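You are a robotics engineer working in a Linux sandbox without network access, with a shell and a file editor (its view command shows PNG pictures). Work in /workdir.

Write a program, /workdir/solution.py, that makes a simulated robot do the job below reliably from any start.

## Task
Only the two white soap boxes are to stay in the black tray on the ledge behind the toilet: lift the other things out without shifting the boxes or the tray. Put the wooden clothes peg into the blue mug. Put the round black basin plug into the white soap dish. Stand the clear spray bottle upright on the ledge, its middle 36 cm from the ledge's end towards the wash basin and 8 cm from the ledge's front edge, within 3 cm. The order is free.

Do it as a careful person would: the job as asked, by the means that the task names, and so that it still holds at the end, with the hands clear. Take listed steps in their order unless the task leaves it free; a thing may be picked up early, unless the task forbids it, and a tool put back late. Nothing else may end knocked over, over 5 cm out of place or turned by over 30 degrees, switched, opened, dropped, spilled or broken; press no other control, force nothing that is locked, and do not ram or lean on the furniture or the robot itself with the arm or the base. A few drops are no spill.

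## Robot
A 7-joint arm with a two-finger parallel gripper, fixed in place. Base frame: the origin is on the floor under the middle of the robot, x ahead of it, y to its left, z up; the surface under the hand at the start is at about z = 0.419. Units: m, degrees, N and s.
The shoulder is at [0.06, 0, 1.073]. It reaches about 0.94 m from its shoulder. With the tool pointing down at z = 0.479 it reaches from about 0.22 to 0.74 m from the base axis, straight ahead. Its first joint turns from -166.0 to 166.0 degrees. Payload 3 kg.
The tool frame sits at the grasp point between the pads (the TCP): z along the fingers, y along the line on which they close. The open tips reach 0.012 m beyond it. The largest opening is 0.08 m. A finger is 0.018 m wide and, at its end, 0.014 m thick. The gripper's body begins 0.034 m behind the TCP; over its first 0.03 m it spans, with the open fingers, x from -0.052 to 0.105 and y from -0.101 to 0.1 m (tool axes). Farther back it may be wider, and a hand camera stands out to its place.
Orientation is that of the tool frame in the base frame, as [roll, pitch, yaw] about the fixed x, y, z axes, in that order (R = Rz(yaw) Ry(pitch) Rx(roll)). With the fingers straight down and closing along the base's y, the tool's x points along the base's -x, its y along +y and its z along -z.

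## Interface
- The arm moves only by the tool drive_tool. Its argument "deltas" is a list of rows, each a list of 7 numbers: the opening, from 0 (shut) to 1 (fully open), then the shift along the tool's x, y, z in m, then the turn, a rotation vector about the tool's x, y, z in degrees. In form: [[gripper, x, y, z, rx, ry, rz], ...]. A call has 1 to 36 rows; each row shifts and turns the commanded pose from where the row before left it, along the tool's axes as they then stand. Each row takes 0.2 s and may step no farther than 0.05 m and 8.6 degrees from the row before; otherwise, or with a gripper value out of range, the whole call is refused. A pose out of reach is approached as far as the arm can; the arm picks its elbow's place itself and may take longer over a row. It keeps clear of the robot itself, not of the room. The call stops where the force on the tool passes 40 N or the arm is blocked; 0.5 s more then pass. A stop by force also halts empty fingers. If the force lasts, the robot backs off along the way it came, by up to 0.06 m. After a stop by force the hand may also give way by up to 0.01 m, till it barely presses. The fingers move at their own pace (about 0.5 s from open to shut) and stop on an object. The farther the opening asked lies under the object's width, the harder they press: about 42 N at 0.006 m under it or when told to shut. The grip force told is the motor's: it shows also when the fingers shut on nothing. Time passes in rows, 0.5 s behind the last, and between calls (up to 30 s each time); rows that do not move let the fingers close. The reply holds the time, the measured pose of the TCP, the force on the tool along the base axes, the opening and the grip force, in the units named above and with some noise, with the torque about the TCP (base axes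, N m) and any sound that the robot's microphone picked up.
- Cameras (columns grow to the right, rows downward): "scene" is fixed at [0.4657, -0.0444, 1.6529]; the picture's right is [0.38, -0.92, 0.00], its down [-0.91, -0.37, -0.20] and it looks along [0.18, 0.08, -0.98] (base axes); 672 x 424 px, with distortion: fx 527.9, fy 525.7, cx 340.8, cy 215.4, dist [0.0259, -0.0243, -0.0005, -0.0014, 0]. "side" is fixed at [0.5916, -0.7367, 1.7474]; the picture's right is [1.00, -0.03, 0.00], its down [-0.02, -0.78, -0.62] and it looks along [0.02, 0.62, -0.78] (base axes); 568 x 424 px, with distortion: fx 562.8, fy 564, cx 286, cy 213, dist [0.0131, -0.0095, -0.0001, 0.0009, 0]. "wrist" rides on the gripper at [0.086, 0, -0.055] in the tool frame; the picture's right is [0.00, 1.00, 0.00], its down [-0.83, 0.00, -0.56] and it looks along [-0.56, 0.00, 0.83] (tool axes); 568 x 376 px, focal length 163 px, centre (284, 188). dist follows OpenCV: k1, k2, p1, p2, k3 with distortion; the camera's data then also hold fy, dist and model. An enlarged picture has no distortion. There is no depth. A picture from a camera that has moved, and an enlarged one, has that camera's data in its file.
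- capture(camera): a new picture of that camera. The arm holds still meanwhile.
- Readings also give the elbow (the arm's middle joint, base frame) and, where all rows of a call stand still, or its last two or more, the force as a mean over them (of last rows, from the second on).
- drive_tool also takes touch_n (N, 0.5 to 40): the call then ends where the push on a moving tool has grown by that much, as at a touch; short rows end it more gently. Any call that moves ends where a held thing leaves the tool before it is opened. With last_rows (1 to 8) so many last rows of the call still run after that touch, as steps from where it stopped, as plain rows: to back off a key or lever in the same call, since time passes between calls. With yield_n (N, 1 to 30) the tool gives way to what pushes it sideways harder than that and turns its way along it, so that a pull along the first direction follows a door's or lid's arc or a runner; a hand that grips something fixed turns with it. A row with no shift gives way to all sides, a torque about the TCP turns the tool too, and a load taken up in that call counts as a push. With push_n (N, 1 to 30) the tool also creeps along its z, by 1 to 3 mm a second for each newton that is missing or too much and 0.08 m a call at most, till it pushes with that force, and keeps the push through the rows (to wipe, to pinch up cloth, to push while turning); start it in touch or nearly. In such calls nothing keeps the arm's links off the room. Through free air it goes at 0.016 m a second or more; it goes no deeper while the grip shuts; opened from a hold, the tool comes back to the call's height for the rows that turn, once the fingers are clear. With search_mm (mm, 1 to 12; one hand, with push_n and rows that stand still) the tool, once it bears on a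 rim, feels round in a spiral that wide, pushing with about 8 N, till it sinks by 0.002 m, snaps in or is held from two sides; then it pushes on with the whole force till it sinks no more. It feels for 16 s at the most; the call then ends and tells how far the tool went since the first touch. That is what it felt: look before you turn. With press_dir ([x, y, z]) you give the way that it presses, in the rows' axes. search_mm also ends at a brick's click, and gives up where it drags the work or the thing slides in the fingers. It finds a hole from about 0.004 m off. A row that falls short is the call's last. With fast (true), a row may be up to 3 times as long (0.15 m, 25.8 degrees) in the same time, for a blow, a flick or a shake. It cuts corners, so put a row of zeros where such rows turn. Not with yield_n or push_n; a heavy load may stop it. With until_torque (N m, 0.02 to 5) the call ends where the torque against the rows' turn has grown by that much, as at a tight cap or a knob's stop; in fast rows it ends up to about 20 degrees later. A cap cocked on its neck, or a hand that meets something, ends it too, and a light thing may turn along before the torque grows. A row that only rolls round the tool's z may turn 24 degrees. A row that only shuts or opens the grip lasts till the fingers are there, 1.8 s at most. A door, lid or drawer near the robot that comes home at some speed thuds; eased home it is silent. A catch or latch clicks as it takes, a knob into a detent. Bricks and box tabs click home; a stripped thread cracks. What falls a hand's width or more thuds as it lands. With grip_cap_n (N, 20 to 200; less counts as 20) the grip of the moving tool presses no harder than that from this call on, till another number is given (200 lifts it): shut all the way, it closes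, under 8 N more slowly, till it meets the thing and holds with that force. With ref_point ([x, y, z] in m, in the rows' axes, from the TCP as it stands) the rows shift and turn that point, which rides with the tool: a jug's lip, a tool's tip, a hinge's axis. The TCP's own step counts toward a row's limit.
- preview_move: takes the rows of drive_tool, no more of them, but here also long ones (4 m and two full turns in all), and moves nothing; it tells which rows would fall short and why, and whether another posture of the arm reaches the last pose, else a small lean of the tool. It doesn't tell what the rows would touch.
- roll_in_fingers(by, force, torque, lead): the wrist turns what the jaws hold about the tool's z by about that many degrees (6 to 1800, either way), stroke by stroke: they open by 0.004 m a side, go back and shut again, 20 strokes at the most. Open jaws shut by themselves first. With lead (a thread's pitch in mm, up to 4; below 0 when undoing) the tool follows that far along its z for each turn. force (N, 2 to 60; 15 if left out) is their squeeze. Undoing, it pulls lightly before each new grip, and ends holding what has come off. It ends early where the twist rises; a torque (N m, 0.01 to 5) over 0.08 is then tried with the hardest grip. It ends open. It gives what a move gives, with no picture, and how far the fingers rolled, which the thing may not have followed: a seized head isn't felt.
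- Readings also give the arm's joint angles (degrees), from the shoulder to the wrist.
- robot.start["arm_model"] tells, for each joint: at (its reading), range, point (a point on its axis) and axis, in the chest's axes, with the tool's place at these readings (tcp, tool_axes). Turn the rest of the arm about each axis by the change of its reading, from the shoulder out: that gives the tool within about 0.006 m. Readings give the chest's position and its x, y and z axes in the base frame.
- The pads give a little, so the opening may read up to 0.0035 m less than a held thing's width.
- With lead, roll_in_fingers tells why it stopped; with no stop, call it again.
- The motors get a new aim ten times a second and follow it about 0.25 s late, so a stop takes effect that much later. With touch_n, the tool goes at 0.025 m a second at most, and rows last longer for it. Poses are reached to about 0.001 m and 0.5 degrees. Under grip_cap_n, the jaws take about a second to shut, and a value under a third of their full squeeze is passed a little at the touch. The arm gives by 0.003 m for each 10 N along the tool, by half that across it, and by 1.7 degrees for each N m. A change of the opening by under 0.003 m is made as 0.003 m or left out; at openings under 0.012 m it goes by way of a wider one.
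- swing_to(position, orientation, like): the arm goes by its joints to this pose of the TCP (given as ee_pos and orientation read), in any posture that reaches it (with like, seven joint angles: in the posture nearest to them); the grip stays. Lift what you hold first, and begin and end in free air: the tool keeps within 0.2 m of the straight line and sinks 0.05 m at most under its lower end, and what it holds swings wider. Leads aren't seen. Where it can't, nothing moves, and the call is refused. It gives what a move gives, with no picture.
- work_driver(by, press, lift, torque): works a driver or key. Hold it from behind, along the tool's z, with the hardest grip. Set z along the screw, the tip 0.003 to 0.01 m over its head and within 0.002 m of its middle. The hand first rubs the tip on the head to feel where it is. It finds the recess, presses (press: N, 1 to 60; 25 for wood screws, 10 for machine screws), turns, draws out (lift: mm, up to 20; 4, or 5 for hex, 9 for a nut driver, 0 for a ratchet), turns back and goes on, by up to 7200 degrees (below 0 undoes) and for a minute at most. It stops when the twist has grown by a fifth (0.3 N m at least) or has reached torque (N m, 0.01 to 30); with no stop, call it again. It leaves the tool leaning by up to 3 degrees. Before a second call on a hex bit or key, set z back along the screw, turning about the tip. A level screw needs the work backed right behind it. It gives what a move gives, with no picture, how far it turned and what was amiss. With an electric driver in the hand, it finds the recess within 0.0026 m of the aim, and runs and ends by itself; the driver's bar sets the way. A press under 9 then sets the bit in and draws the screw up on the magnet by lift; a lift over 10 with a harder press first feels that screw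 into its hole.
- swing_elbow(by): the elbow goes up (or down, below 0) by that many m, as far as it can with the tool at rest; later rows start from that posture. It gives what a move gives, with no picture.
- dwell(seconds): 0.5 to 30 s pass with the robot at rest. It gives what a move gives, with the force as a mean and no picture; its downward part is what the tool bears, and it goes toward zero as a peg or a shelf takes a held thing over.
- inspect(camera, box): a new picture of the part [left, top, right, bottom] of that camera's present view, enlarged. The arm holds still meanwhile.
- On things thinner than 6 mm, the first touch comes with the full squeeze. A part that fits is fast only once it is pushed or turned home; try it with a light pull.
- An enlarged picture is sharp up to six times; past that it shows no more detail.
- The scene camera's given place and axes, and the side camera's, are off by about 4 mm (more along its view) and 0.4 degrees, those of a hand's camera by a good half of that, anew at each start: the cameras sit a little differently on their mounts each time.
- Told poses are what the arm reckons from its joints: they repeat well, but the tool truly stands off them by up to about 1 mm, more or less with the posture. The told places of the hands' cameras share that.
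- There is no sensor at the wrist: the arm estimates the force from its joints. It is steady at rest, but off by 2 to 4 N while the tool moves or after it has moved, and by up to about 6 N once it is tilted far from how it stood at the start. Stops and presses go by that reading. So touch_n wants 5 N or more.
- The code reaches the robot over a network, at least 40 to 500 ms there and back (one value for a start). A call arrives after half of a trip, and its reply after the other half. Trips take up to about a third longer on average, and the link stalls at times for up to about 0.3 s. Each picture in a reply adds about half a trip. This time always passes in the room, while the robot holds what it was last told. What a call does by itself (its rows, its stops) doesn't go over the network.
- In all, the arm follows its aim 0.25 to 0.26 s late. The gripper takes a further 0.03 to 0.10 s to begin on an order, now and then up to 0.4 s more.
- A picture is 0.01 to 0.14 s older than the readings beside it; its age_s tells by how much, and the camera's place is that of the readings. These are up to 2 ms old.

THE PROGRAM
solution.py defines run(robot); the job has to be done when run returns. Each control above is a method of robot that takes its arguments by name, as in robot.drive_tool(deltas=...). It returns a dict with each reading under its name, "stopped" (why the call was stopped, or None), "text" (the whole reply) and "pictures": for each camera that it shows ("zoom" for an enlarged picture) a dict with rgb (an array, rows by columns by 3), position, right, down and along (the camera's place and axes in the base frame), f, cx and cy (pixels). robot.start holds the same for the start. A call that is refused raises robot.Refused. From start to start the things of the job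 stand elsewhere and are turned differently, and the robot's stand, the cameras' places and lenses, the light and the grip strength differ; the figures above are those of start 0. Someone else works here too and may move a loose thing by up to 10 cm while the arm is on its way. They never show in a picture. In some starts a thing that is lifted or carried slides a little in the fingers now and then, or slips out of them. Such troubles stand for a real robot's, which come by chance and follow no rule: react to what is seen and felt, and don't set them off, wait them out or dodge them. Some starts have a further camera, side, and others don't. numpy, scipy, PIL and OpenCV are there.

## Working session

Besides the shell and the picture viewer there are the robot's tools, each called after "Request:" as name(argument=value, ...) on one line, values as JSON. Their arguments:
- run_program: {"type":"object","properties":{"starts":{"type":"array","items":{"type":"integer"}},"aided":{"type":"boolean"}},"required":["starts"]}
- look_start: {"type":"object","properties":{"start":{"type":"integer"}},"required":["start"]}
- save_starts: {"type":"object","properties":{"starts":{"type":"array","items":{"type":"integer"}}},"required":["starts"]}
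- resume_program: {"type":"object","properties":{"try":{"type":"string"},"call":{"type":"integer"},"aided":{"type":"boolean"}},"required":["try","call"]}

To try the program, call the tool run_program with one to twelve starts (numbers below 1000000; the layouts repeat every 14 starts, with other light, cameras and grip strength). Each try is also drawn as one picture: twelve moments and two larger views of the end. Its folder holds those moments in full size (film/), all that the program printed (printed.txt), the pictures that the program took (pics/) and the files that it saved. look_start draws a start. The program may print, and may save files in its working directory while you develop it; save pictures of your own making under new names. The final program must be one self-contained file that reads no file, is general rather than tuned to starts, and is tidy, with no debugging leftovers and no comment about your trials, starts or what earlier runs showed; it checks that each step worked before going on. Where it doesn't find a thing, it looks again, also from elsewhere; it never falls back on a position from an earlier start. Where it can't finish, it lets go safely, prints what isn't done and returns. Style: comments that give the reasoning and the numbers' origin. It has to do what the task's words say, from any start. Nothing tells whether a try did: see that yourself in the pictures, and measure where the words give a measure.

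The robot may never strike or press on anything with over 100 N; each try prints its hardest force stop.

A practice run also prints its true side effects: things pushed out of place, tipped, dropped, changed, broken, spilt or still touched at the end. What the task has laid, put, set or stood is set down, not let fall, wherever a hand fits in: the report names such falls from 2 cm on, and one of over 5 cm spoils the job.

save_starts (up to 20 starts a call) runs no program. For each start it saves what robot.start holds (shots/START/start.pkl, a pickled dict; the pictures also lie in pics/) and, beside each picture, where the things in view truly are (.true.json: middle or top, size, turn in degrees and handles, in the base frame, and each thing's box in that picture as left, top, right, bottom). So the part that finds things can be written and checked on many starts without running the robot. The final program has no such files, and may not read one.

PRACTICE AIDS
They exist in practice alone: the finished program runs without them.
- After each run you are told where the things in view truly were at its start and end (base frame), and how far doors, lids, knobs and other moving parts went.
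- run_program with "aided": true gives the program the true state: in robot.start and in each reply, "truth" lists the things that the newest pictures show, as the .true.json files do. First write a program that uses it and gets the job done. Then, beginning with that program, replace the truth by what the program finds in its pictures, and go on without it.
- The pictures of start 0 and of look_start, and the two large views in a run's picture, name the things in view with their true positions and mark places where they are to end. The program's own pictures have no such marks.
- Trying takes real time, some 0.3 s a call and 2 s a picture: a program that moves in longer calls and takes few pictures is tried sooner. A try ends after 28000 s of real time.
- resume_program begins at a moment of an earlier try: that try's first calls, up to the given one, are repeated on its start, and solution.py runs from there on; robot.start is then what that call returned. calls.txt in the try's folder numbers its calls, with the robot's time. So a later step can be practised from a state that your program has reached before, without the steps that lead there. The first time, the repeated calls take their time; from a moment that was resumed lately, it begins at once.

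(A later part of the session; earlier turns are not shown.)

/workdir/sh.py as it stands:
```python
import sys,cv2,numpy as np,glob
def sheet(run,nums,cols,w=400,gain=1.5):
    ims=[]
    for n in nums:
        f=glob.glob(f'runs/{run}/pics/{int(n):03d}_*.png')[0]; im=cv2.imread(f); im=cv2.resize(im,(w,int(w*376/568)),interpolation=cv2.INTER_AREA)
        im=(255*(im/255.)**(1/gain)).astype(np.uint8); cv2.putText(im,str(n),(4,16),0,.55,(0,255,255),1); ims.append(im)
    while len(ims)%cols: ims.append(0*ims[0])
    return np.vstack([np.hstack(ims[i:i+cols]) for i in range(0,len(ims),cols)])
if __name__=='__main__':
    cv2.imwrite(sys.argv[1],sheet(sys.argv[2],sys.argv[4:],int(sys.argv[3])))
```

View /workdir/o.png

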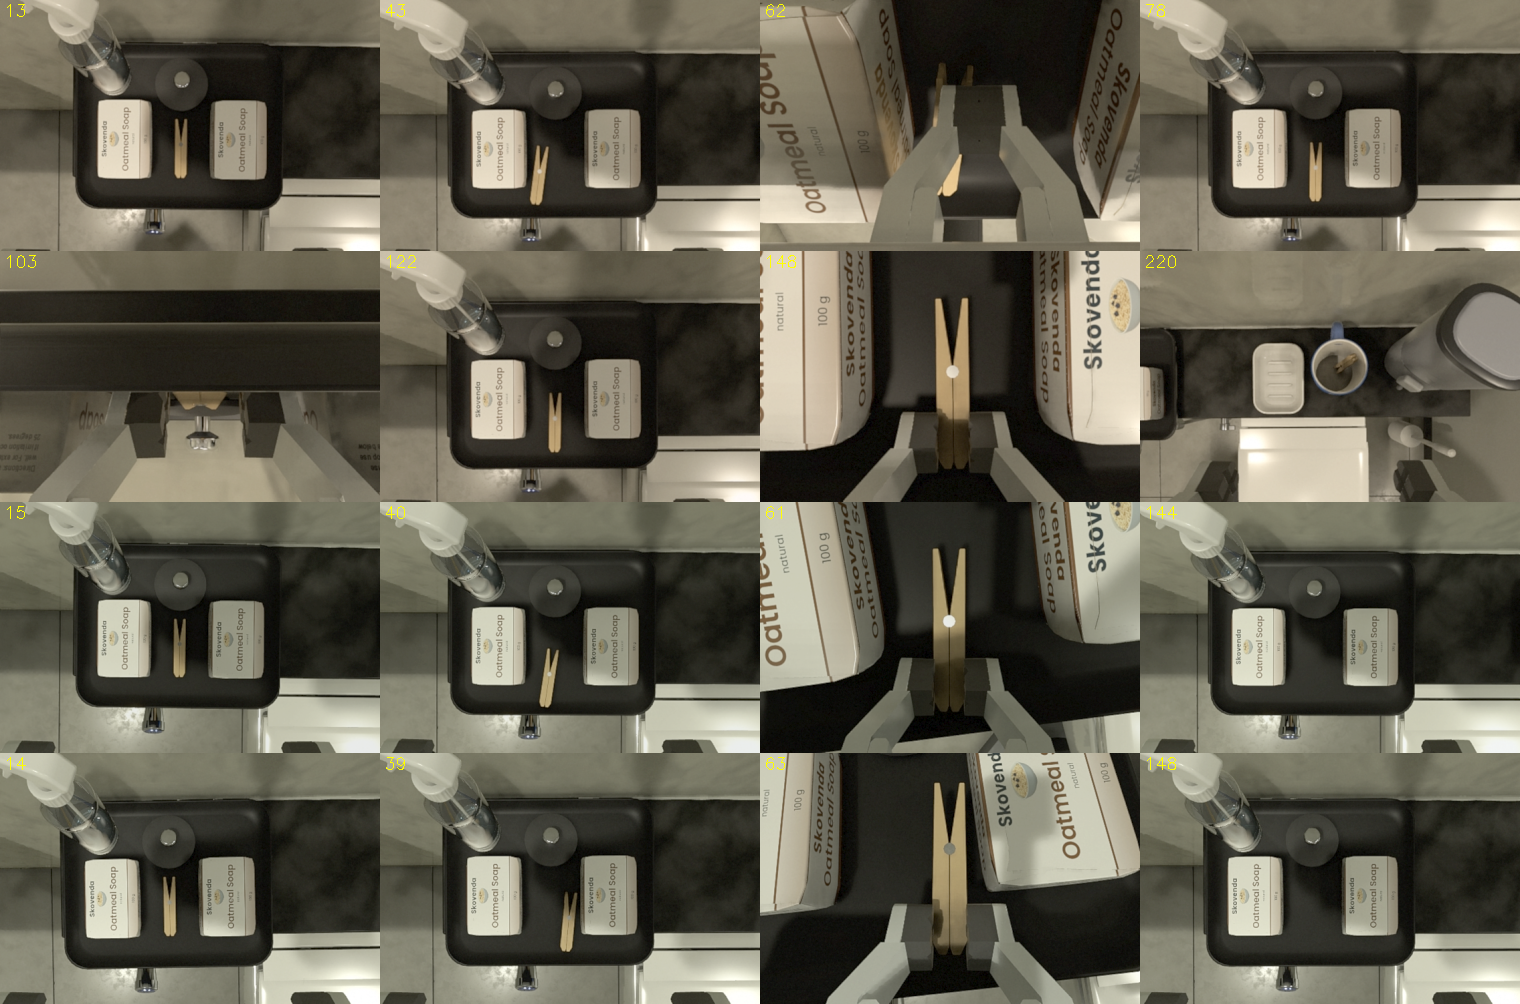

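```bash
cd /workdir && python3 sh.py o.png 024_start139 4 89 92 94 96 98 100 103 122 && sed -n 420,760p solution.py
```

```text
        "bottle": Jaws(0.048, 0.076, 0.070)}

AMPLE = 0.010  # clearance past which more is no better: several times the error of sight and arm
LEAST = 0.002  # clearance under which nothing is tried
PLAY = 5  # degrees that a foreseen posture has to keep from the joints' limits

Option = namedtuple("Option", "score room pose way_out")  # way_out: from the pose to free air
Plan = namedtuple("Plan", "room parks posture approach carry retreat")


def obstacles(things, without=()):
    return ROOM + prisms(*(thing for name, thing in things.items() if name not in without))


def inside(point, thing):
    """How far a point lies within the thing's footprint; below 0 if it lies outside."""
    return -flat_distance(np.asarray(point), prisms(thing)[0]._replace(wall=0))


def ground(points, things):
    """Height of what a thing comes to rest on at the points."""
    floors = {"tray": TRAY_FLOOR, "dish": DISH_FLOOR, "box": TRAY_FLOOR + BOX_HEIGHT}
    heights = [floors.get(thing.kind, 0) * (inside(points, thing) > 0) for thing in things.values()]
    return np.max(heights, 0, initial=0)


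def tips_at(point, yaw, tilt, roll):
    """The pose of the tool that has the fingertips' lowest edge at the point."""
    return Pose(point - tool_axes(yaw, tilt) @ [0.009, 0, 0.012], tool_axes(yaw, tilt, roll))


def grasps(thing):
    """Poses of the tool that hold the thing, each with a cost that weighs against clearance. The
    fingers always close level, so that the grip doesn't tip it."""
    foot = pose_of(thing).p
    if thing.kind == "peg":
        # By one end, so that it can hang into the mug; rather the jaws' end, which doesn't give,
        # and with the camera over it. The tips come x from the peg's middle and z over the floor.
        # The closing fingers straighten a peg that lies a little askew in them.
        for end, x, z, skew, tilt, roll in product((0, 180), (0.02, 0.025, 0.028), (0.0015, 0.0035),
                                                   (0, -7, 7), range(0, 60, 5), (0, 180)):
            cost = (0.002 * bool(end) + 0.4 * abs(x - 0.025) + 0.6 * (z - 0.0015) + 3e-4 * abs(skew)
                    + 3e-5 * abs(tilt - 45) + 0.003 * (not roll))
            yield tips_at(foot + turn("z", thing.yaw + end) @ [-x, 0, z], thing.yaw + end + skew, tilt, roll), cost
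    elif thing.kind == "plug":
        # By its knob, with the fingertips just clear of the disc. Past a tilt of 25 degrees the camera
        # is under 4 cm high and sees the disc edge on, which tells its distance badly.
        for yaw, tilt in product(range(-90, 91, 5), range(5, 45, 5)):
            cost = 2e-5 * abs(yaw) + 5e-5 * abs(tilt - 20) + 3e-4 * max(0, tilt - 25)
            yield backed(Pose(foot + 0.027 * UP, tool_axes(yaw, tilt)), 0.001), cost
    else:
        # By its body, and low, so that it can slide some way before the pads come to its shoulder
        # and trigger. The camera is over the hand, next to the head. The pads' middle is 2.5 mm
        # beyond the TCP.
        for z, yaw, tilt in product((0.085, 0.09, 0.1), range(-45, 46, 5), range(70, 95, 5)):
            yield backed(Pose(foot + z * UP, tool_axes(yaw, tilt, 180)), 0.0025), 2e-5 * abs(yaw) + 0.3 * (z - 0.085)


def hanging_in(mug, held):
    """Poses of the tool that hang the peg into the mug, with costs. The peg is as long as the mug is
    wide, so it has to go in end first, and the lower that end gets, the better."""
    ends = carried(held, np.array([[-0.036, 0, 0.005], [0.036, 0, 0.005]]))
    for yaw, tilt, roll in product(range(-60, 61, 10), range(15, 75, 5), (0, 180)):
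        R = tool_axes(yaw, tilt, roll)
        low_end = min(ends @ R.T, key=lambda end: end[2])
        for over_rim in (-0.006, 0, 0.007, 0.014) if low_end[2] < -0.045 else ():
            p = [mug.u, mug.v, MUG_HEIGHT + over_rim] - 0.35 * low_end * [1, 1, 0]
            yield Pose(p, R), 0.3 * (p[2] + low_end[2] - 0.03) + 2e-5 * abs(yaw)


def standing_on(feet, held, yaws):
    """Poses of the tool that stand the held thing on one of the feet, each given with a cost."""
    upright = held.R.T  # the tool's axes when the thing stands at yaw 0
    heading = np.degrees(np.arctan2(upright[0, 1], upright[1, 1]))
    for (foot, cost), yaw in product(feet, yaws):
        R = turn("z", yaw + heading + (180 if (turn("z", heading) @ upright)[0, 2] < 0 else 0)) @ upright
        yield Pose(foot - R @ held.p, R), cost + 2e-5 * abs(yaw)


class Planner:
    """Plans how to move one thing among the others as they were last seen: to its goal, or with
    park to any free place nearby, to be taken up afresh."""

    def __init__(self, arm, things, name, park=False):
        self.arm, self.things, self.name, self.park = arm, things, name, park
        self.move = type(self), name
        self.jaws = JAWS[name]
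        self.others = obstacles(things, [name])
        self.body = mantle(SHAPES[name], 0.007)

    def grasps(self):
        return grasps(self.things[self.name])

    def releases(self, start, held):
        """Poses of the tool that put the thing down, with costs. held is its pose in the tool's frame."""
        if self.park:
            here = absolute(start, held).p
            spots = [here[:2], *product((0.05, 0.08, 0.12), here[1] + np.arange(-0.24, 0.1, 0.03))]
            feet = [(np.r_[spot, ground(spot, self.things)], 0.05 * np.linalg.norm(spot - here[:2])) for spot in spots]
            safe = [(foot, cost) for foot, cost in feet
                    if foot[0] > 0.03 and -LEDGE_LENGTH + 0.05 < foot[1] < -0.04 and foot[2] <= TRAY_FLOOR]
            return standing_on(safe, held, range(-45, 46, 15))
        if self.name == "peg":
            return hanging_in(self.things["mug"], held)
        if self.name == "plug":  # the dish's floor is 35 mm longer than the plug is wide
            feet = [(carried(pose_of(self.things["dish"]), np.array([x, 0, DISH_FLOOR])), 0.2 * abs(x))
                    for x in (0, -0.007, 0.007, -0.013, 0.013)]
        else:  # up to half of the 3 cm allowed may be used to keep off a neighbour
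            feet = [(np.r_[BOTTLE_GOAL + off, 0], 0.4 * np.hypot(*off)) for off in product((0, -0.01, 0.01), repeat=2)]
        return standing_on(feet, held, range(-90, 91, 5))

    def room(self, poses, gap, own=()):
        """Clearance of the hand. The fingertips may come down to the ledge and up to the thing."""
        return np.minimum(clearance(poses, HAND, self.others + [LEDGE, *own]),
                          clearance(poses, fingers(gap), self.others))

    def ranked(self, candidates, gap, own=(), load=None, count=20):
        """The best candidates that the arm reaches, best first, each with its best way out."""
        candidates = list(candidates)
        if not candidates:
            return []
        poses, costs = zip(*candidates)
        room = self.room(poses, gap, own)
        if load is not None:
            room = np.minimum(room, clearance(poses, load, self.others))
        options, reach = [], {}
        for i in np.argsort(costs - np.minimum(room, AMPLE)):
            if room[i] < LEAST:
                continue
            # Poses that are turned alike are reached alike, and the best of them stands for all.
            axes = tuple(poses[i].R.round(2).flat)
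            if axes in reach:
                continue
            reach[axes] = self.arm.play(self.arm.postures(poses[i])).max(initial=0)
            # The way up is also that of the thing; the empty hand may instead leave backwards.
            up, back = 0.05 * UP, -0.055 * poses[i].R[:, 2]
            rising, leaving = (self.room([shifted(poses[i], share * way) for share in (0.1, 0.25, 0.5, 1)], gap).min()
                               for way in (up, back))
            way_out = back if self.name == "bottle" or leaving > rising else up
            least = min(room[i], rising, leaving if way_out is back else np.inf)
            if reach[axes] > PLAY and least >= LEAST:
                score = min(least, AMPLE) - costs[i] - 2e-4 * max(0, 18 - reach[axes])
                options.append(Option(score, least, poses[i], way_out))
            if len(options) == count:
                break
        return sorted(options, key=lambda option: -option.score)

    def stand_off(self, option, own):
        """The poses from an option out to where the arm has room to swing."""
        near = shifted(option.pose, option.way_out)
        best = None
        for back, up in sorted(product((0.03, 0.06, 0.09, 0.12), (0, 0.03, 0.06, 0.1)), key=sum):
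            far = shifted(near, [-back, 0, up])
            room = self.room(between(near, far, 0.015, 7), self.jaws.open, own)
            rank = (min(room.min(), option.room), min(room[-1], 0.055))
            if best is None or rank > best[0]:
                best = rank, far
        return [option.pose, near, best[1]]

    def lifted(self, path, load, aside):
        """The path at the least heights at which hand and load pass over all that is within aside."""
        solids = [part if part.z1 < 0.02 else part._replace(wall=0) for part in self.others if part.z0 < 0.25]
        solids.append(LEDGE._replace(z1=TRAY_FLOOR))

        def rise(points, margin):
            cloud = clouds(path, points)
            lowest = [np.where(flat_distance(cloud, part) < aside, cloud[..., 2] - part.z1, 1).min(1)
                      for part in solids]
            return margin - np.min(lowest, 0)

        # The bottle is watched at each step, and the less it can fall the better. The plug may sink by
        # its knob's height unseen. The peg may swing down till it hangs 7 cm under the fingers.
        margin = 0.008 if self.name == "bottle" else 0.014
        if self.name == "peg":
            margin = np.maximum(margin, [0.075 + (load @ pose.R[2]).min() for pose in path])
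        hand = np.vstack([HAND[::2], fingers(self.jaws.width)])
        z = [pose.p[2] for pose in path] + np.maximum(rise(load, margin), rise(hand, AMPLE))
        z = np.max([z, np.r_[z[1:], 0], np.r_[0, z[:-1]]], 0)  # up a step early, down a step late
        z = np.minimum(np.maximum.accumulate(z), np.maximum.accumulate(z[::-1])[::-1])  # and only once
        return [Pose(np.r_[pose.p[:2], height], pose.R) for pose, height in zip(path, z)]

    def carries(self, start, release, held, aside):
        """Ways from start to a release: low and far from the ledge's edge, so that a thing that
        slips out doesn't fall far."""
        load = carried(held, self.body)
        # A half turn of the hand may go either way round.
        rotation = Rotation.from_matrix(start.R.T @ release.R).as_rotvec()
        middles = [start.R @ Rotation.from_rotvec(rotation / 2).as_matrix()]
        if np.linalg.norm(rotation) > 2:
            z = start.R[:, 2] + release.R[:, 2]
            z /= np.linalg.norm(z)
            y = np.cross(z, np.cross(UP, z))
            y /= np.linalg.norm(y)
            middles = [np.c_[np.cross(side * y, z), side * y, z] for side in (1, -1)]
        for middle in middles:
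            best, least_cost = None, np.inf
            for u in (start.p[0], release.p[0], 0.09, 0.06, 0.03, -0.01):
                b, c = (shifted(pose, [u - pose.p[0], 0, 0]) for pose in (start, release))
                path = self.lifted(along([start, b, Pose((b.p + c.p) / 2, middle), c, release], 0.015, 10), load, aside)
                middle_of_load = clouds(path, load.mean(0)[None])[:, 0]
                cost = (middle_of_load[:, 2] + 2 * np.maximum(0, 0.06 - middle_of_load[:, 0])).mean() + 2e-4 * len(path)
                if cost < least_cost and middle_of_load[:, 2].max() < 0.26:
                    best, least_cost = path, cost
            if best:
                yield best + [release]

    def deliveries(self, start, held, room, count=8):
        """Ways to put the held thing down and leave it, best first: (option, carry, retreat)."""
        load = carried(held, self.body)
        for option in self.ranked(self.releases(start, held), self.jaws.loose, load=load, count=count + 12)[:count]:
            own = [] if self.name == "peg" else prisms(standing(self.name, absolute(option.pose, held)))
            retreat = self.stand_off(option, own)[1:]
            for carry in self.carries(start, option.pose, held, 0.8 * min(room, option.room, AMPLE)):
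                yield option, carry, retreat

    def delivery(self, held):
        """The best delivery from where the arm now is, or None. The posture can't be chosen any more,
        so far more releases are tried, and any that the arm can just follow will do."""
        start, q = self.arm.pose, self.arm.joints[None]
        room = max(LEAST, self.room([start], self.jaws.width)[0])
        for option, carry, retreat in self.deliveries(start, held, room, count=80):
            if self.arm.follow(q, along([start] + carry + retreat), self.others, lag=0.012)[1][0] > 0:
                return Plan(option.room, self.park, None, [], carry, retreat)
        return None

    def plan(self):
        """The best way through the whole move that one posture of the arm can follow, or None."""
        thing = self.things[self.name]
        own = prisms(thing)
        best, best_score, tilts = None, -np.inf, []
        for grasp in self.ranked(self.grasps(), self.jaws.open, own):
            tilt = round(grasp.pose.R[2, 2], 2), round(grasp.pose.R[2, 0], 2)
            if grasp.score <= best_score or tilts.count(tilt) == 2:
                continue
            tilts.append(tilt)
            approach = self.stand_off(grasp, own)[::-1]
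            first = self.arm.postures(approach[0])
            at_grasp, play = self.arm.follow(first, along(approach), self.others)
            first, at_grasp, play = (x[play > PLAY] for x in (first, at_grasp, play))
            if not len(first):
                continue
            held = relative(grasp.pose, pose_of(thing))
            for release, carry, retreat in self.deliveries(grasp.pose, held, grasp.room):
                if min(grasp.score, release.score) <= best_score:
                    break
                _, play_after = self.arm.follow(at_grasp, along([grasp.pose] + carry + retreat), self.others)
                least = np.minimum(play, play_after)
                # Of the postures with play enough, the one nearest to the present posture.
                i = np.argmax(np.minimum(least, 18) - 0.02 * np.abs(first - self.arm.joints).max(1))
                score = min(grasp.score, release.score) - 2e-4 * max(0, 12 - least[i])
                if least[i] > PLAY and score > best_score:
                    best_score = score + 5e-4  # searching on for less than that isn't worth while
                    best = Plan(min(grasp.room, release.room), self.park, first[i], approach, carry, retreat)
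        return best


class Dragger(Planner):
    """The fingers don't fit round a peg that lies close beside something. Then their shut tips
    press on it and draw it to where they do: rubber holds better on it than its floor does."""

    def __init__(self, arm, things):
        super().__init__(arm, things, "peg")
        self.jaws = Jaws(0, 0, 0)

    def grasps(self):
        # The tips are 28 mm wide together, so they may stand off to one side. They keep to the half
        # towards the wall, because the tray's front overhangs the ledge.
        peg = self.things["peg"]
        inwards = pose_of(peg._replace(yaw=wrap(peg.yaw, 180)))
        for x, y, yaw, tilt in product((0, 0.01, 0.02), (0, -0.006, 0.006, -0.011, 0.011),
                                       range(-30, 31, 10), (10, 20, 30)):
            point = carried(inwards, np.array([x, 0, 0.0095])) + turn("z", yaw) @ [0, y, 0]
            yield tips_at(point, yaw, tilt, 180), 0.05 * x + 0.3 * abs(y) + 2e-5 * abs(yaw)

    def deliveries(self, start, held, room, count=20):
        peg = self.things["peg"]
        askew = wrap(peg.yaw, 180)
        turns = np.clip([-askew, -askew / 2], -35, 35)  # towards lying square to the wall
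        moves = list(product(np.arange(-0.032, 0.02, 0.004), np.arange(-0.028, 0.03, 0.004), turns))
        pegs = [peg._replace(u=peg.u + du, v=peg.v + dv, yaw=peg.yaw + by) for du, dv, by in moves]
        # Each end of the drag is rated by the room for a usual grasp there.
        yaws = [wrap(p.yaw, 180) for p in pegs]
        then = self.room([tips_at(pose_of(p).p + turn("z", yaw) @ [-0.025, 0, 0.0015], yaw, 30, 180)
                          for p, yaw in zip(pegs, yaws)], JAWS["peg"].open)
        ends = [(absolute(pose_of(p), relative(held, ORIGIN)),
                 AMPLE - min(free, AMPLE) + 0.05 * np.hypot(du, dv) + 1e-4 * abs(askew + by))
                for p, free, (du, dv, by) in zip(pegs, then, moves) if p.u > 0.005]
        for option in self.ranked(ends, 0, load=carried(held, self.body), count=count):
            yield option, [option.pose], self.stand_off(option, [])[1:]


def standing(kind, pose):
    """A thing at a pose, taken as upright."""
    return Thing(kind, *pose.p, np.degrees(np.arctan2(pose.R[1, 0], pose.R[0, 0])))


# ------------------------------------------------------------------------------------------------
# Seeing. A thing is found by laying the outlines that it would show over the pictures' edges.
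# ------------------------------------------------------------------------------------------------

def solid(*parts):
    """The corners of the convex body round prisms."""
    return np.vstack([at_height(footprint(part), z) for part in parts for z in (part.z0, part.z1)])


def plate(profile, y0, y1):
    """The corners of a convex profile (x, z) that reaches from y0 to y1; all in mm."""
    return np.array([[x, y, z] for x, z in profile for y in (y0, y1)]) / 1000


# A patch of a picture: convex bodies that together show more (sign 1) or less (-1) of a channel
# than what is round them, or just differ from it (0). Its outline is sampled at count points. Each
# patch may hide those listed after it.
Patch = namedtuple("Patch", "channel sign count bodies")
LIGHT, WARM = 0, 1  # brightness, and red less blue

PEG_PLAN = [(-36, 0), (-36, 4.2), (-30.5, 7), (36, 7), (36, 4.6), (8, 0)]  # a half from above, in mm
PEG_HALVES = [np.array([[x, side * y, z] for x, y in PEG_PLAN for z in (1, 9.5)]) / 1000 for side in (-1, 1)]
SPRAY_HEAD = [
    plate([(-26, 189), (-24, 182), (-11.5, 182), (2, 193), (27, 194), (27, 205), (-14.5, 205)], -7.5, 7.5),
    plate([(27, 194), (38, 195), (38, 202), (27, 203)], -4, 4),  # nozzle
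    plate([(18, 193), (18, 176.5), (26, 176.5), (26, 193)], -5, 5),  # trigger
    plate([(18, 176.5), (33, 156), (38, 156), (26, 176.5)], -5, 5),
    solid(cylinder(0.0082, 0.164, 0.192)), solid(cylinder(0.0143, 0.152, 0.167))]  # neck and collar
LOOKS = {
    "tray": [Patch(LIGHT, 0, 90, [solid(Prism(0, 0, 0.102, 0.125, 0.027, 0.013, 0.017))])],
    "box": [Patch(LIGHT, 1, 60, [solid(Prism(0, 0, 0.0457, 0.031, 0.008, 0.007, 0.030),
                                       Prism(0, 0, 0.0435, 0.027, 0.002, 0, 0.0335))])],
    "dish": [Patch(LIGHT, 1, 70, [solid(Prism(0, 0, 0.0625, 0.045, 0.026, 0.020, 0.0235),
                                        Prism(0, 0, 0.051, 0.036, 0.018, 0, 0))])],
    "peg": [Patch(WARM, 1, 110, PEG_HALVES)],
    "plug": [Patch(LIGHT, 0, 25, [solid(cylinder(0.0092, 0.022, 0.028))]),
             Patch(LIGHT, 0, 60, [solid(cylinder(0.0332, 0.0058, 0.0058), cylinder(0.024, 0, 0))])],
    "mug": [Patch(WARM, 1, 40, [solid(cylinder(0.0378, 0.0945, 0.0945))]),  # it is white inside
            Patch(WARM, -1, 100, [solid(cylinder(0.0405, 0.0945, 0.0945), cylinder(0.038, 0, 0)),
                                  plate([(37, 85), (58, 85), (73, 71), (73, 53), (58, 25), (37, 18)], -7, 7)])],
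    "bottle": [Patch(LIGHT, 1, 140, SPRAY_HEAD),
               Patch(LIGHT, 0, 50, [solid(cylinder(0.021, 0, 0), cylinder(0.0238, 0.006, 0.124),
                                          cylinder(0.0105, 0.148, 0.148))])],
    "dispenser": [Patch(LIGHT, 1, 40, [solid(Prism(0, 0, 0.0445, 0.034, 0.029, 0.189, 0.189))]),  # its lid
                  Patch(LIGHT, -1, 40, [solid(Prism(0, 0, 0.055, 0.042, 0.0355, 0.179, 0.186))]),  # the black ring
```

View /workdir/o.png

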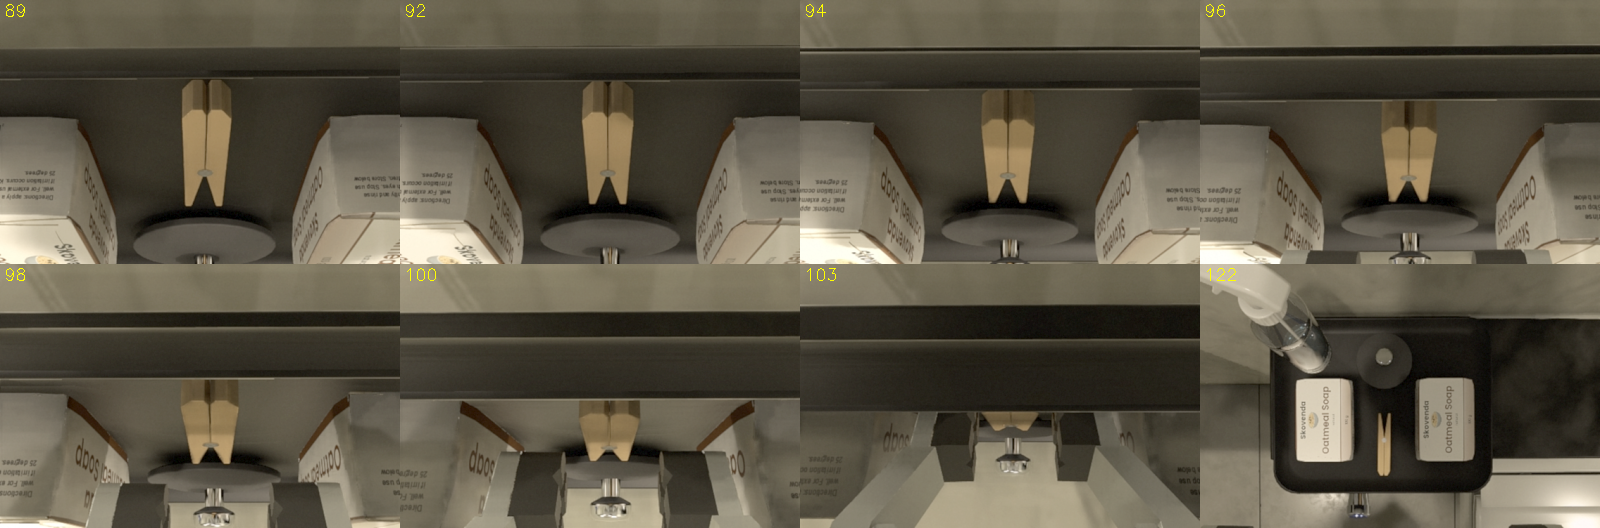

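```bash
cd /workdir && sed -n 1040,1384p solution.py
```

```text
        self.robot, self.arm = robot, arm
        self.wide = robot.start["pictures"]["wrist"]
        self.mount = relative(arm.pose, camera_pose(self.wide))
        self.correction = ORIGIN  # of the camera's told pose, in its own axes
        # Most of the room is grey, which tells the camera's colour cast.
        self.balance = np.median((self.wide["rgb"][..., 0] + 1.0) / (self.wide["rgb"][..., 2] + 1.0))

    def take(self, points=None):
        """A picture, enlarged to the points if any are given."""
        if points is None:
            data = self.robot.capture(camera="wrist")["pictures"]["wrist"]
        else:
            size = np.array(self.wide["rgb"].shape[1::-1])
            pixels = np.clip(Picture(self.wide, absolute(self.arm.pose, self.mount)).project(points), 0, size)
            low, high = pixels.min(0), pixels.max(0)
            half = size / 2 * np.clip(((high - low) / size).max(), 1 / 6, 1)  # it is sharp up to six times
            middle = np.clip((low + high) / 2, half, size - half)
            box = np.r_[middle - half, middle + half].round().astype(int).tolist()
            data = self.robot.inspect(camera="wrist", box=box)["pictures"]["zoom"]
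        return Picture(data, absolute(relative(self.arm.frame, camera_pose(data)), self.correction), self.balance)

    def calibrate(self):
        """The camera sits some mm off its told place. The pads of the open fingers tell how far."""
        tool = self.arm.pose
        picture = self.take(carried(tool, fingers(0.09)))
        camera = picture.camera
        score, seen = fit([picture], PADS, tool, [*0.003 * np.eye(6)[:3], np.r_[0, 0, 0, 0.3 * camera.R[:, 2]]], 0.0016)
        if score > FOUND:
            self.correction = absolute(self.correction, relative(camera, absolute(tool, relative(seen, camera))))
        return score > FOUND

    def track(self, thing):
        """A standing thing, if it is at or near its old place."""
        score, pose = near_by(self.take(around(thing.kind, pose_of(thing), 0.025)), thing)
        return standing(thing.kind, pose) if score > GLIMPSED else None

    def seek(self, kind, others):
        """A thing that may now stand anywhere in view."""
        score, thing = search([[self.take()]], kind, others)
        return self.track(thing) if score > GLIMPSED else None

    def hold(self, name, held):
        """The pose in the tool's frame of the held peg or bottle."""
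        tool = self.arm.pose
        pose = absolute(tool, held)
        score, pose = in_hand(self.take(around(name, pose, 0.018)), name, pose, tool)
        return relative(tool, pose) if score > GLIMPSED else None


# ------------------------------------------------------------------------------------------------
# The job
# ------------------------------------------------------------------------------------------------

# In the order that leaves the most room: the plug has to be gone before the bottle can pass low
# behind the boxes.
TASKS = {"peg": "the peg isn't seen in the mug", "plug": "the plug isn't seen in the soap dish",
         "bottle": "the bottle isn't seen standing at its place"}
VESSELS = {"peg": "mug", "plug": "dish"}

TOUCH = 7  # N; the force reading is off by up to 4 N while the arm moves
GRIP = 40  # N; about the gripper's usual squeeze, and a limit for a stronger one
GOOD = 0.003  # clearance with which a plan is taken without looking for another
MOVED = 0.008  # two sightings of a thing at rest differ by up to 6 mm, along the line of sight
SLID = {"bottle": 0.004, "peg": 0.012}  # the same for a held thing; only its width tells the peg's distance
ROUNDS = 14  # three moves, and setbacks to spare

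# Stretches of the ledge (from v to v) that one look from above takes in.
STRETCHES = [(-LEDGE_LENGTH, -0.27), (-0.33, 0.03)]
UNSEEN = block(-0.06, LEDGE_DEPTH, -LEDGE_LENGTH, 0.02, 0, 0.22)  # all that may stand on the ledge


def drift(kind, a, b):
    """How far any part of a thing moves between two of its poses."""
    body = mantle(SHAPES[kind], 0.03)
    return np.linalg.norm(carried(a, body) - carried(b, body), axis=1).max()


def has_moved(was, seen, slack=MOVED):
    """Whether a standing thing is gone or elsewhere. Only the peg's turn matters to the hand."""
    if seen is None:
        return True
    return drift(was.kind, pose_of(was), pose_of(seen if was.kind == "peg" else seen._replace(yaw=was.yaw))) > slack


class Job:
    def __init__(self, robot):
        self.robot = robot
        self.arm = Arm(robot)
        self.eyes = Eyes(robot, self.arm)
        self.things = {}  # as last seen or put down
        self.ledge_measured = False
        self.in_vain = Counter()  # by move: how often it came to nothing
        self.astray = Counter()  # by thing: how often the near look belied the one from above

    def solids(self):
        return (obstacles(self.things) if self.things else ROOM + [UNSEEN]) + [LEDGE]

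    def find_ledge(self):
        """Set the arm's frame roughly. Where the cameras don't show the ledge, the arm turns aside,
        out of their way and to a new view."""
        start, shots = self.arm.pose, self.robot.start["pictures"]
        for yaw in (0, 35, -35):
            if yaw:
                self.arm.go(absolute(Pose(ORIGIN.p, turn("z", yaw)), start), touch_n=2 * TOUCH)
                shots = {camera: self.robot.capture(camera=camera)["pictures"][camera] for camera in shots}
            score, frame = spot_ledge(list(shots.values()))
            if score > GLIMPSED:
                self.arm.frame = frame
                return
        raise Setback("the ledge can't be found")

    def withdraw(self):
        """Back the empty hand out of a tight place, each step the way with the most clearance."""
        arm, hand = self.arm, np.vstack([HAND, fingers(self.arm.gap)])
        for _ in range(4):
            if clearance([arm.pose], hand, self.solids())[0] > 0.03:
                return
            goals = [backed(arm.pose, 0.04)]
            goals += [shifted(arm.pose, turn("y", -lean) @ (0.04 * UP)) for lean in (0, 45, 90)]
            rooms = [clearance(between(arm.pose, goal, 0.005, 7), hand, self.solids()).mean() for goal in goals]
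            arm.move(goals[np.argmax(rooms)], step=0.005, touch_n=2 * TOUCH)

    def go_over(self, v):
        """Bring the open hand over the ledge, as far in as is easily reached. Tilted by 34 degrees, it
        has its camera looking straight down, and the arm leans away from the wall."""
        arm = self.arm
        for u in (-0.01, -0.04, -0.07, -0.1):
            q = arm.postures(Pose(np.array([u, v, 0.29]), tool_axes(0, 34, 180)))
            q = q[(arm.play(q) > PLAY) & (arm.link_clearance(q, self.solids()) > 0.03)]
            if len(q):
                self.withdraw()
                ease = np.minimum(arm.play(q), 25) - 0.1 * np.abs(q - arm.joints).max(1)
                arm.swing(q[ease.argmax()], self.solids())
                if arm.gap < FULL_GAP:
                    arm.set_gap(FULL_GAP)
                return
        raise Setback("a viewpoint is out of reach")

    def calibrate(self):
        """From over the ledge, the black pads show against the lighter floor and toilet."""
        for v in (-0.3, -0.15, -0.6):
            self.go_over(v)
            if self.eyes.calibrate():
                return

    def survey(self):
        """Look at the whole ledge from above, and again from other places while anything is missing."""
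        found = {}
        for aside in (0.02, -0.05, 0.09):
            views = []
            for v0, v1 in STRETCHES:
                self.go_over((v0 + v1) / 2 + aside)
                stretch = mantle([block(-0.05, LEDGE_DEPTH, v0, v1, 0, 0.1)], 0.1)
                views.append([self.eyes.take(), self.eyes.take(stretch)])
            found.update(find_things(views))
            if not self.ledge_measured:
                score, ledge = true_ledge(views)
                self.ledge_measured = score > GLIMPSED
                if self.ledge_measured:
                    self.arm.frame = absolute(self.arm.frame, ledge)
                    found = {name: standing(thing.kind, relative(ledge, pose_of(thing)))
                             for name, thing in found.items()}
            if self.ledge_measured and len(found) == len(NAMES):
                break
        self.things = found

    def is_done(self, name):
        if name not in self.things or VESSELS.get(name, name) not in self.things:
            return False
        foot = pose_of(self.things[name]).p
        if name == "bottle":  # the task's 3 cm, less the error of sight
            return np.linalg.norm(foot[:2] - BOTTLE_GOAL) < 0.022
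        return inside(foot, self.things[VESSELS[name]]) > (0.028 if name == "plug" else 0)  # the plug's radius is 33 mm

    def choose(self, names):
        """The first move with clearance enough; failing that, the one with the most. Each time that a
        move has come to nothing counts against it like a millimetre less."""
        planners = [Planner(self.arm, self.things, name) for name in names]
        if "peg" in names:
            planners.insert(1, Dragger(self.arm, self.things))
        found = []
        for planner in planners:
            plan = planner.plan()
            if plan:
                found.append((min(plan.room, GOOD) - 0.001 * self.in_vain[planner.move], planner, plan))
                if found[-1][0] >= GOOD:
                    break
        if not found:
            raise Setback("there is no free way to move anything")
        return best_of(found)[1:]

    def reach(self, planner, plan):
        """Go in to a thing in short steps, with a look after each, since it may be moved at any time.
        Gives the thing as last seen and the way that the hand came."""
        arm, planned = self.arm, self.things[planner.name]
        arm.swing(plan.posture, self.solids())
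        arm.set_gap(planner.jaws.open)
        far, near, grasp = plan.approach
        way = [far]
        arm.go(far)
        try:
            for pose in between(far, near, 0.04, 90) + between(near, grasp, 0.014, 90) + [None]:
                seen = self.eyes.track(planned)
                # A thing that has fallen onto a rim lies higher than is reckoned, and then the looks
                # never agree. So the near one is trusted more each time.
                if has_moved(planned, seen, MOVED * (1 + self.astray[planner.name])):
                    self.astray[planner.name] += 1
                    raise Setback(f"the {planner.name} isn't where it was")
                if pose:
                    offset = pose_of(seen).p - pose_of(planned).p
                    way.append(shifted(pose, offset))
                    if arm.move(way[-1], touch_n=TOUCH):
                        # Within a pad's height of the grasp, the tips have met the floor or the thing.
                        if np.linalg.norm(arm.pose.p - grasp.p - offset) < 0.012:
                            break
                        self.in_vain[planner.move] += 1
                        raise Setback(f"the hand met something on its way to the {planner.name}")
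        except Setback:
            arm.go(*way[-2::-1])
            raise
        return seen, way

    def drag(self, planner, plan):
        arm = self.arm
        self.reach(planner, plan)
        self.in_vain[planner.move] += 1  # if it helps, the question doesn't come up again
        arm.move(shifted(arm.pose, -0.0015 * UP))  # the arm gives by that much under 5 N
        arm.move(shifted(plan.carry[0], arm.pose.p - plan.approach[-1].p), step=0.003, touch_n=2 * TOUCH)
        arm.go(*plan.retreat)

    def transfer(self, planner, plan):
        arm, name, jaws = self.arm, planner.name, planner.jaws
        seen, way = self.reach(planner, plan)
        # The pads give, and so does the plug's knob: the opening reads up to 7 mm less.
        if not -0.008 < arm.set_gap(0, grip_cap_n=GRIP) - jaws.width < 0.003:
            self.in_vain[planner.move] += 1
            arm.set_gap(jaws.open)
            arm.go(*way[::-1])
            raise Setback(f"the fingers missed the {name}")
        held = relative(arm.pose, pose_of(seen))
        held = self.see_hold(name, Pose(held.p * [1, 0, 1], held.R))  # the fingers have centred it
        park = False
        for _ in range(12):  # the bottle may slide by 4 mm six times before it has to be parked
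            held, trouble = self.carry(name, held, plan)
            if not trouble:
                return
            print(f"Carrying the {name}: {trouble}.")
            if not self.holds(name):
                break
            # Pads within 1 cm of the bottle's shoulder call for a new grip.
            park = park or (name == "bottle" and relative(held, ORIGIN).p[2] > 0.108)
            plan = None if park else Planner(arm, self.things, name).delivery(held)
            park = plan is None
            plan = plan or Planner(arm, self.things, name, park=True).delivery(held)
            if plan is None:
                break
        self.let_go(name, held)
        raise Setback(f"the {name} has to be taken up again")

    def holds(self, name):
        return self.arm.reading["width"] > JAWS[name].width - 0.009

    def see_hold(self, name, held):
        """The held thing's pose in the tool's frame, as seen or else as it was. The black plug, squeezed
        between black pads, has no outline to go by."""
        return (name in SLID and self.eyes.hold(name, held)) or held

    def carry(self, name, held, plan):
        """Carry and put down, watching the hold. Gives the hold and what went wrong, if anything."""
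        arm = self.arm
        *route, release = plan.carry
        route = between(arm.pose, route[0], 0.02, 90) + route[1:]
        # The bottle passes low, so a slide has to be seen within a step. The others have more room.
        looks = range(len(route) - 1, -1, -1 if name == "bottle" else -3)
        for i, pose in enumerate(route):
            stopped = arm.move(pose, step=0.008)
            if not self.holds(name):
                return held, "it slipped out"
            seen = self.see_hold(name, held) if stopped or i in looks else held
            if stopped or drift(name, held, seen) > SLID.get(name, 1):
                return seen, stopped or "it slid in the fingers"
        vessel = VESSELS.get(name)
        if vessel and not plan.parks:
            seen = self.eyes.track(self.things[vessel])
            if has_moved(self.things[vessel], seen):
                self.things[vessel] = seen or self.eyes.seek(vessel, self.things) or self.things[vessel]
                return held, f"the {vessel} isn't where it was"
        # Down till it stands, which may come early by the margin of the carry; the arm gives by 2 mm
        # before the touch is felt. The peg hangs free in the mug.
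        arm.move(shifted(release, -0.0025 * UP * (name != "peg")), step=0.005, touch_n=TOUCH)
        if not self.holds(name):
            return held, "it slipped out"
        if arm.pose.p[2] - release.p[2] > 0.01:
            return self.see_hold(name, held), "it met something on the way down"
        self.release(name, held)
        arm.go(*plan.retreat, step=0.015)
        return held, None

    def release(self, name, held):
        self.things[name] = standing(name, absolute(self.arm.pose, held))
        self.arm.set_gap(JAWS[name].loose)

    def let_go(self, name, held):
        """Lower what is still held till something bears it, and open."""
        arm = self.arm
        if self.holds(name):
            height = carried(absolute(arm.pose, held), mantle(SHAPES[name], 0.01))[:, 2].min()
            arm.move(shifted(arm.pose, -height * UP), step=0.005, touch_n=TOUCH)
        self.release(name, held)

    def work(self):
        """Look, move one thing, and look again, till the ledge is as it should be. Gives the boxes and
        the tray as they were first seen."""
        to_stay = []
        for _ in range(ROUNDS):
            try:
                self.survey()
                to_stay = to_stay or [thing for thing in self.things.values() if thing.kind in ("box", "tray")]
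                names = [name for name in TASKS if not self.is_done(name)
                         and name in self.things and VESSELS.get(name, name) in self.things]
                if not names:
                    break
                planner, plan = self.choose(names)
                (self.drag if isinstance(planner, Dragger) else self.transfer)(planner, plan)
            except Setback as setback:
                print(f"Setback: {setback}.")
        return to_stay

    def run(self):
        to_stay = []
        try:
            self.find_ledge()
            self.calibrate()
            to_stay = self.work()
            self.withdraw()
        except Setback as setback:
            print(f"Giving up: {setback}.")
        faults = [TASKS[name] for name in TASKS if not self.is_done(name)]
        faults += [f"a {was.kind} isn't seen at its place" for was in to_stay
                   if all(has_moved(was, now) for now in self.things.values() if now.kind == was.kind)]
        print(f"Not done: {'; '.join(faults)}." if faults else "Done: only the soap boxes are left in the tray.")


def run(robot):
    Job(robot).run()
```

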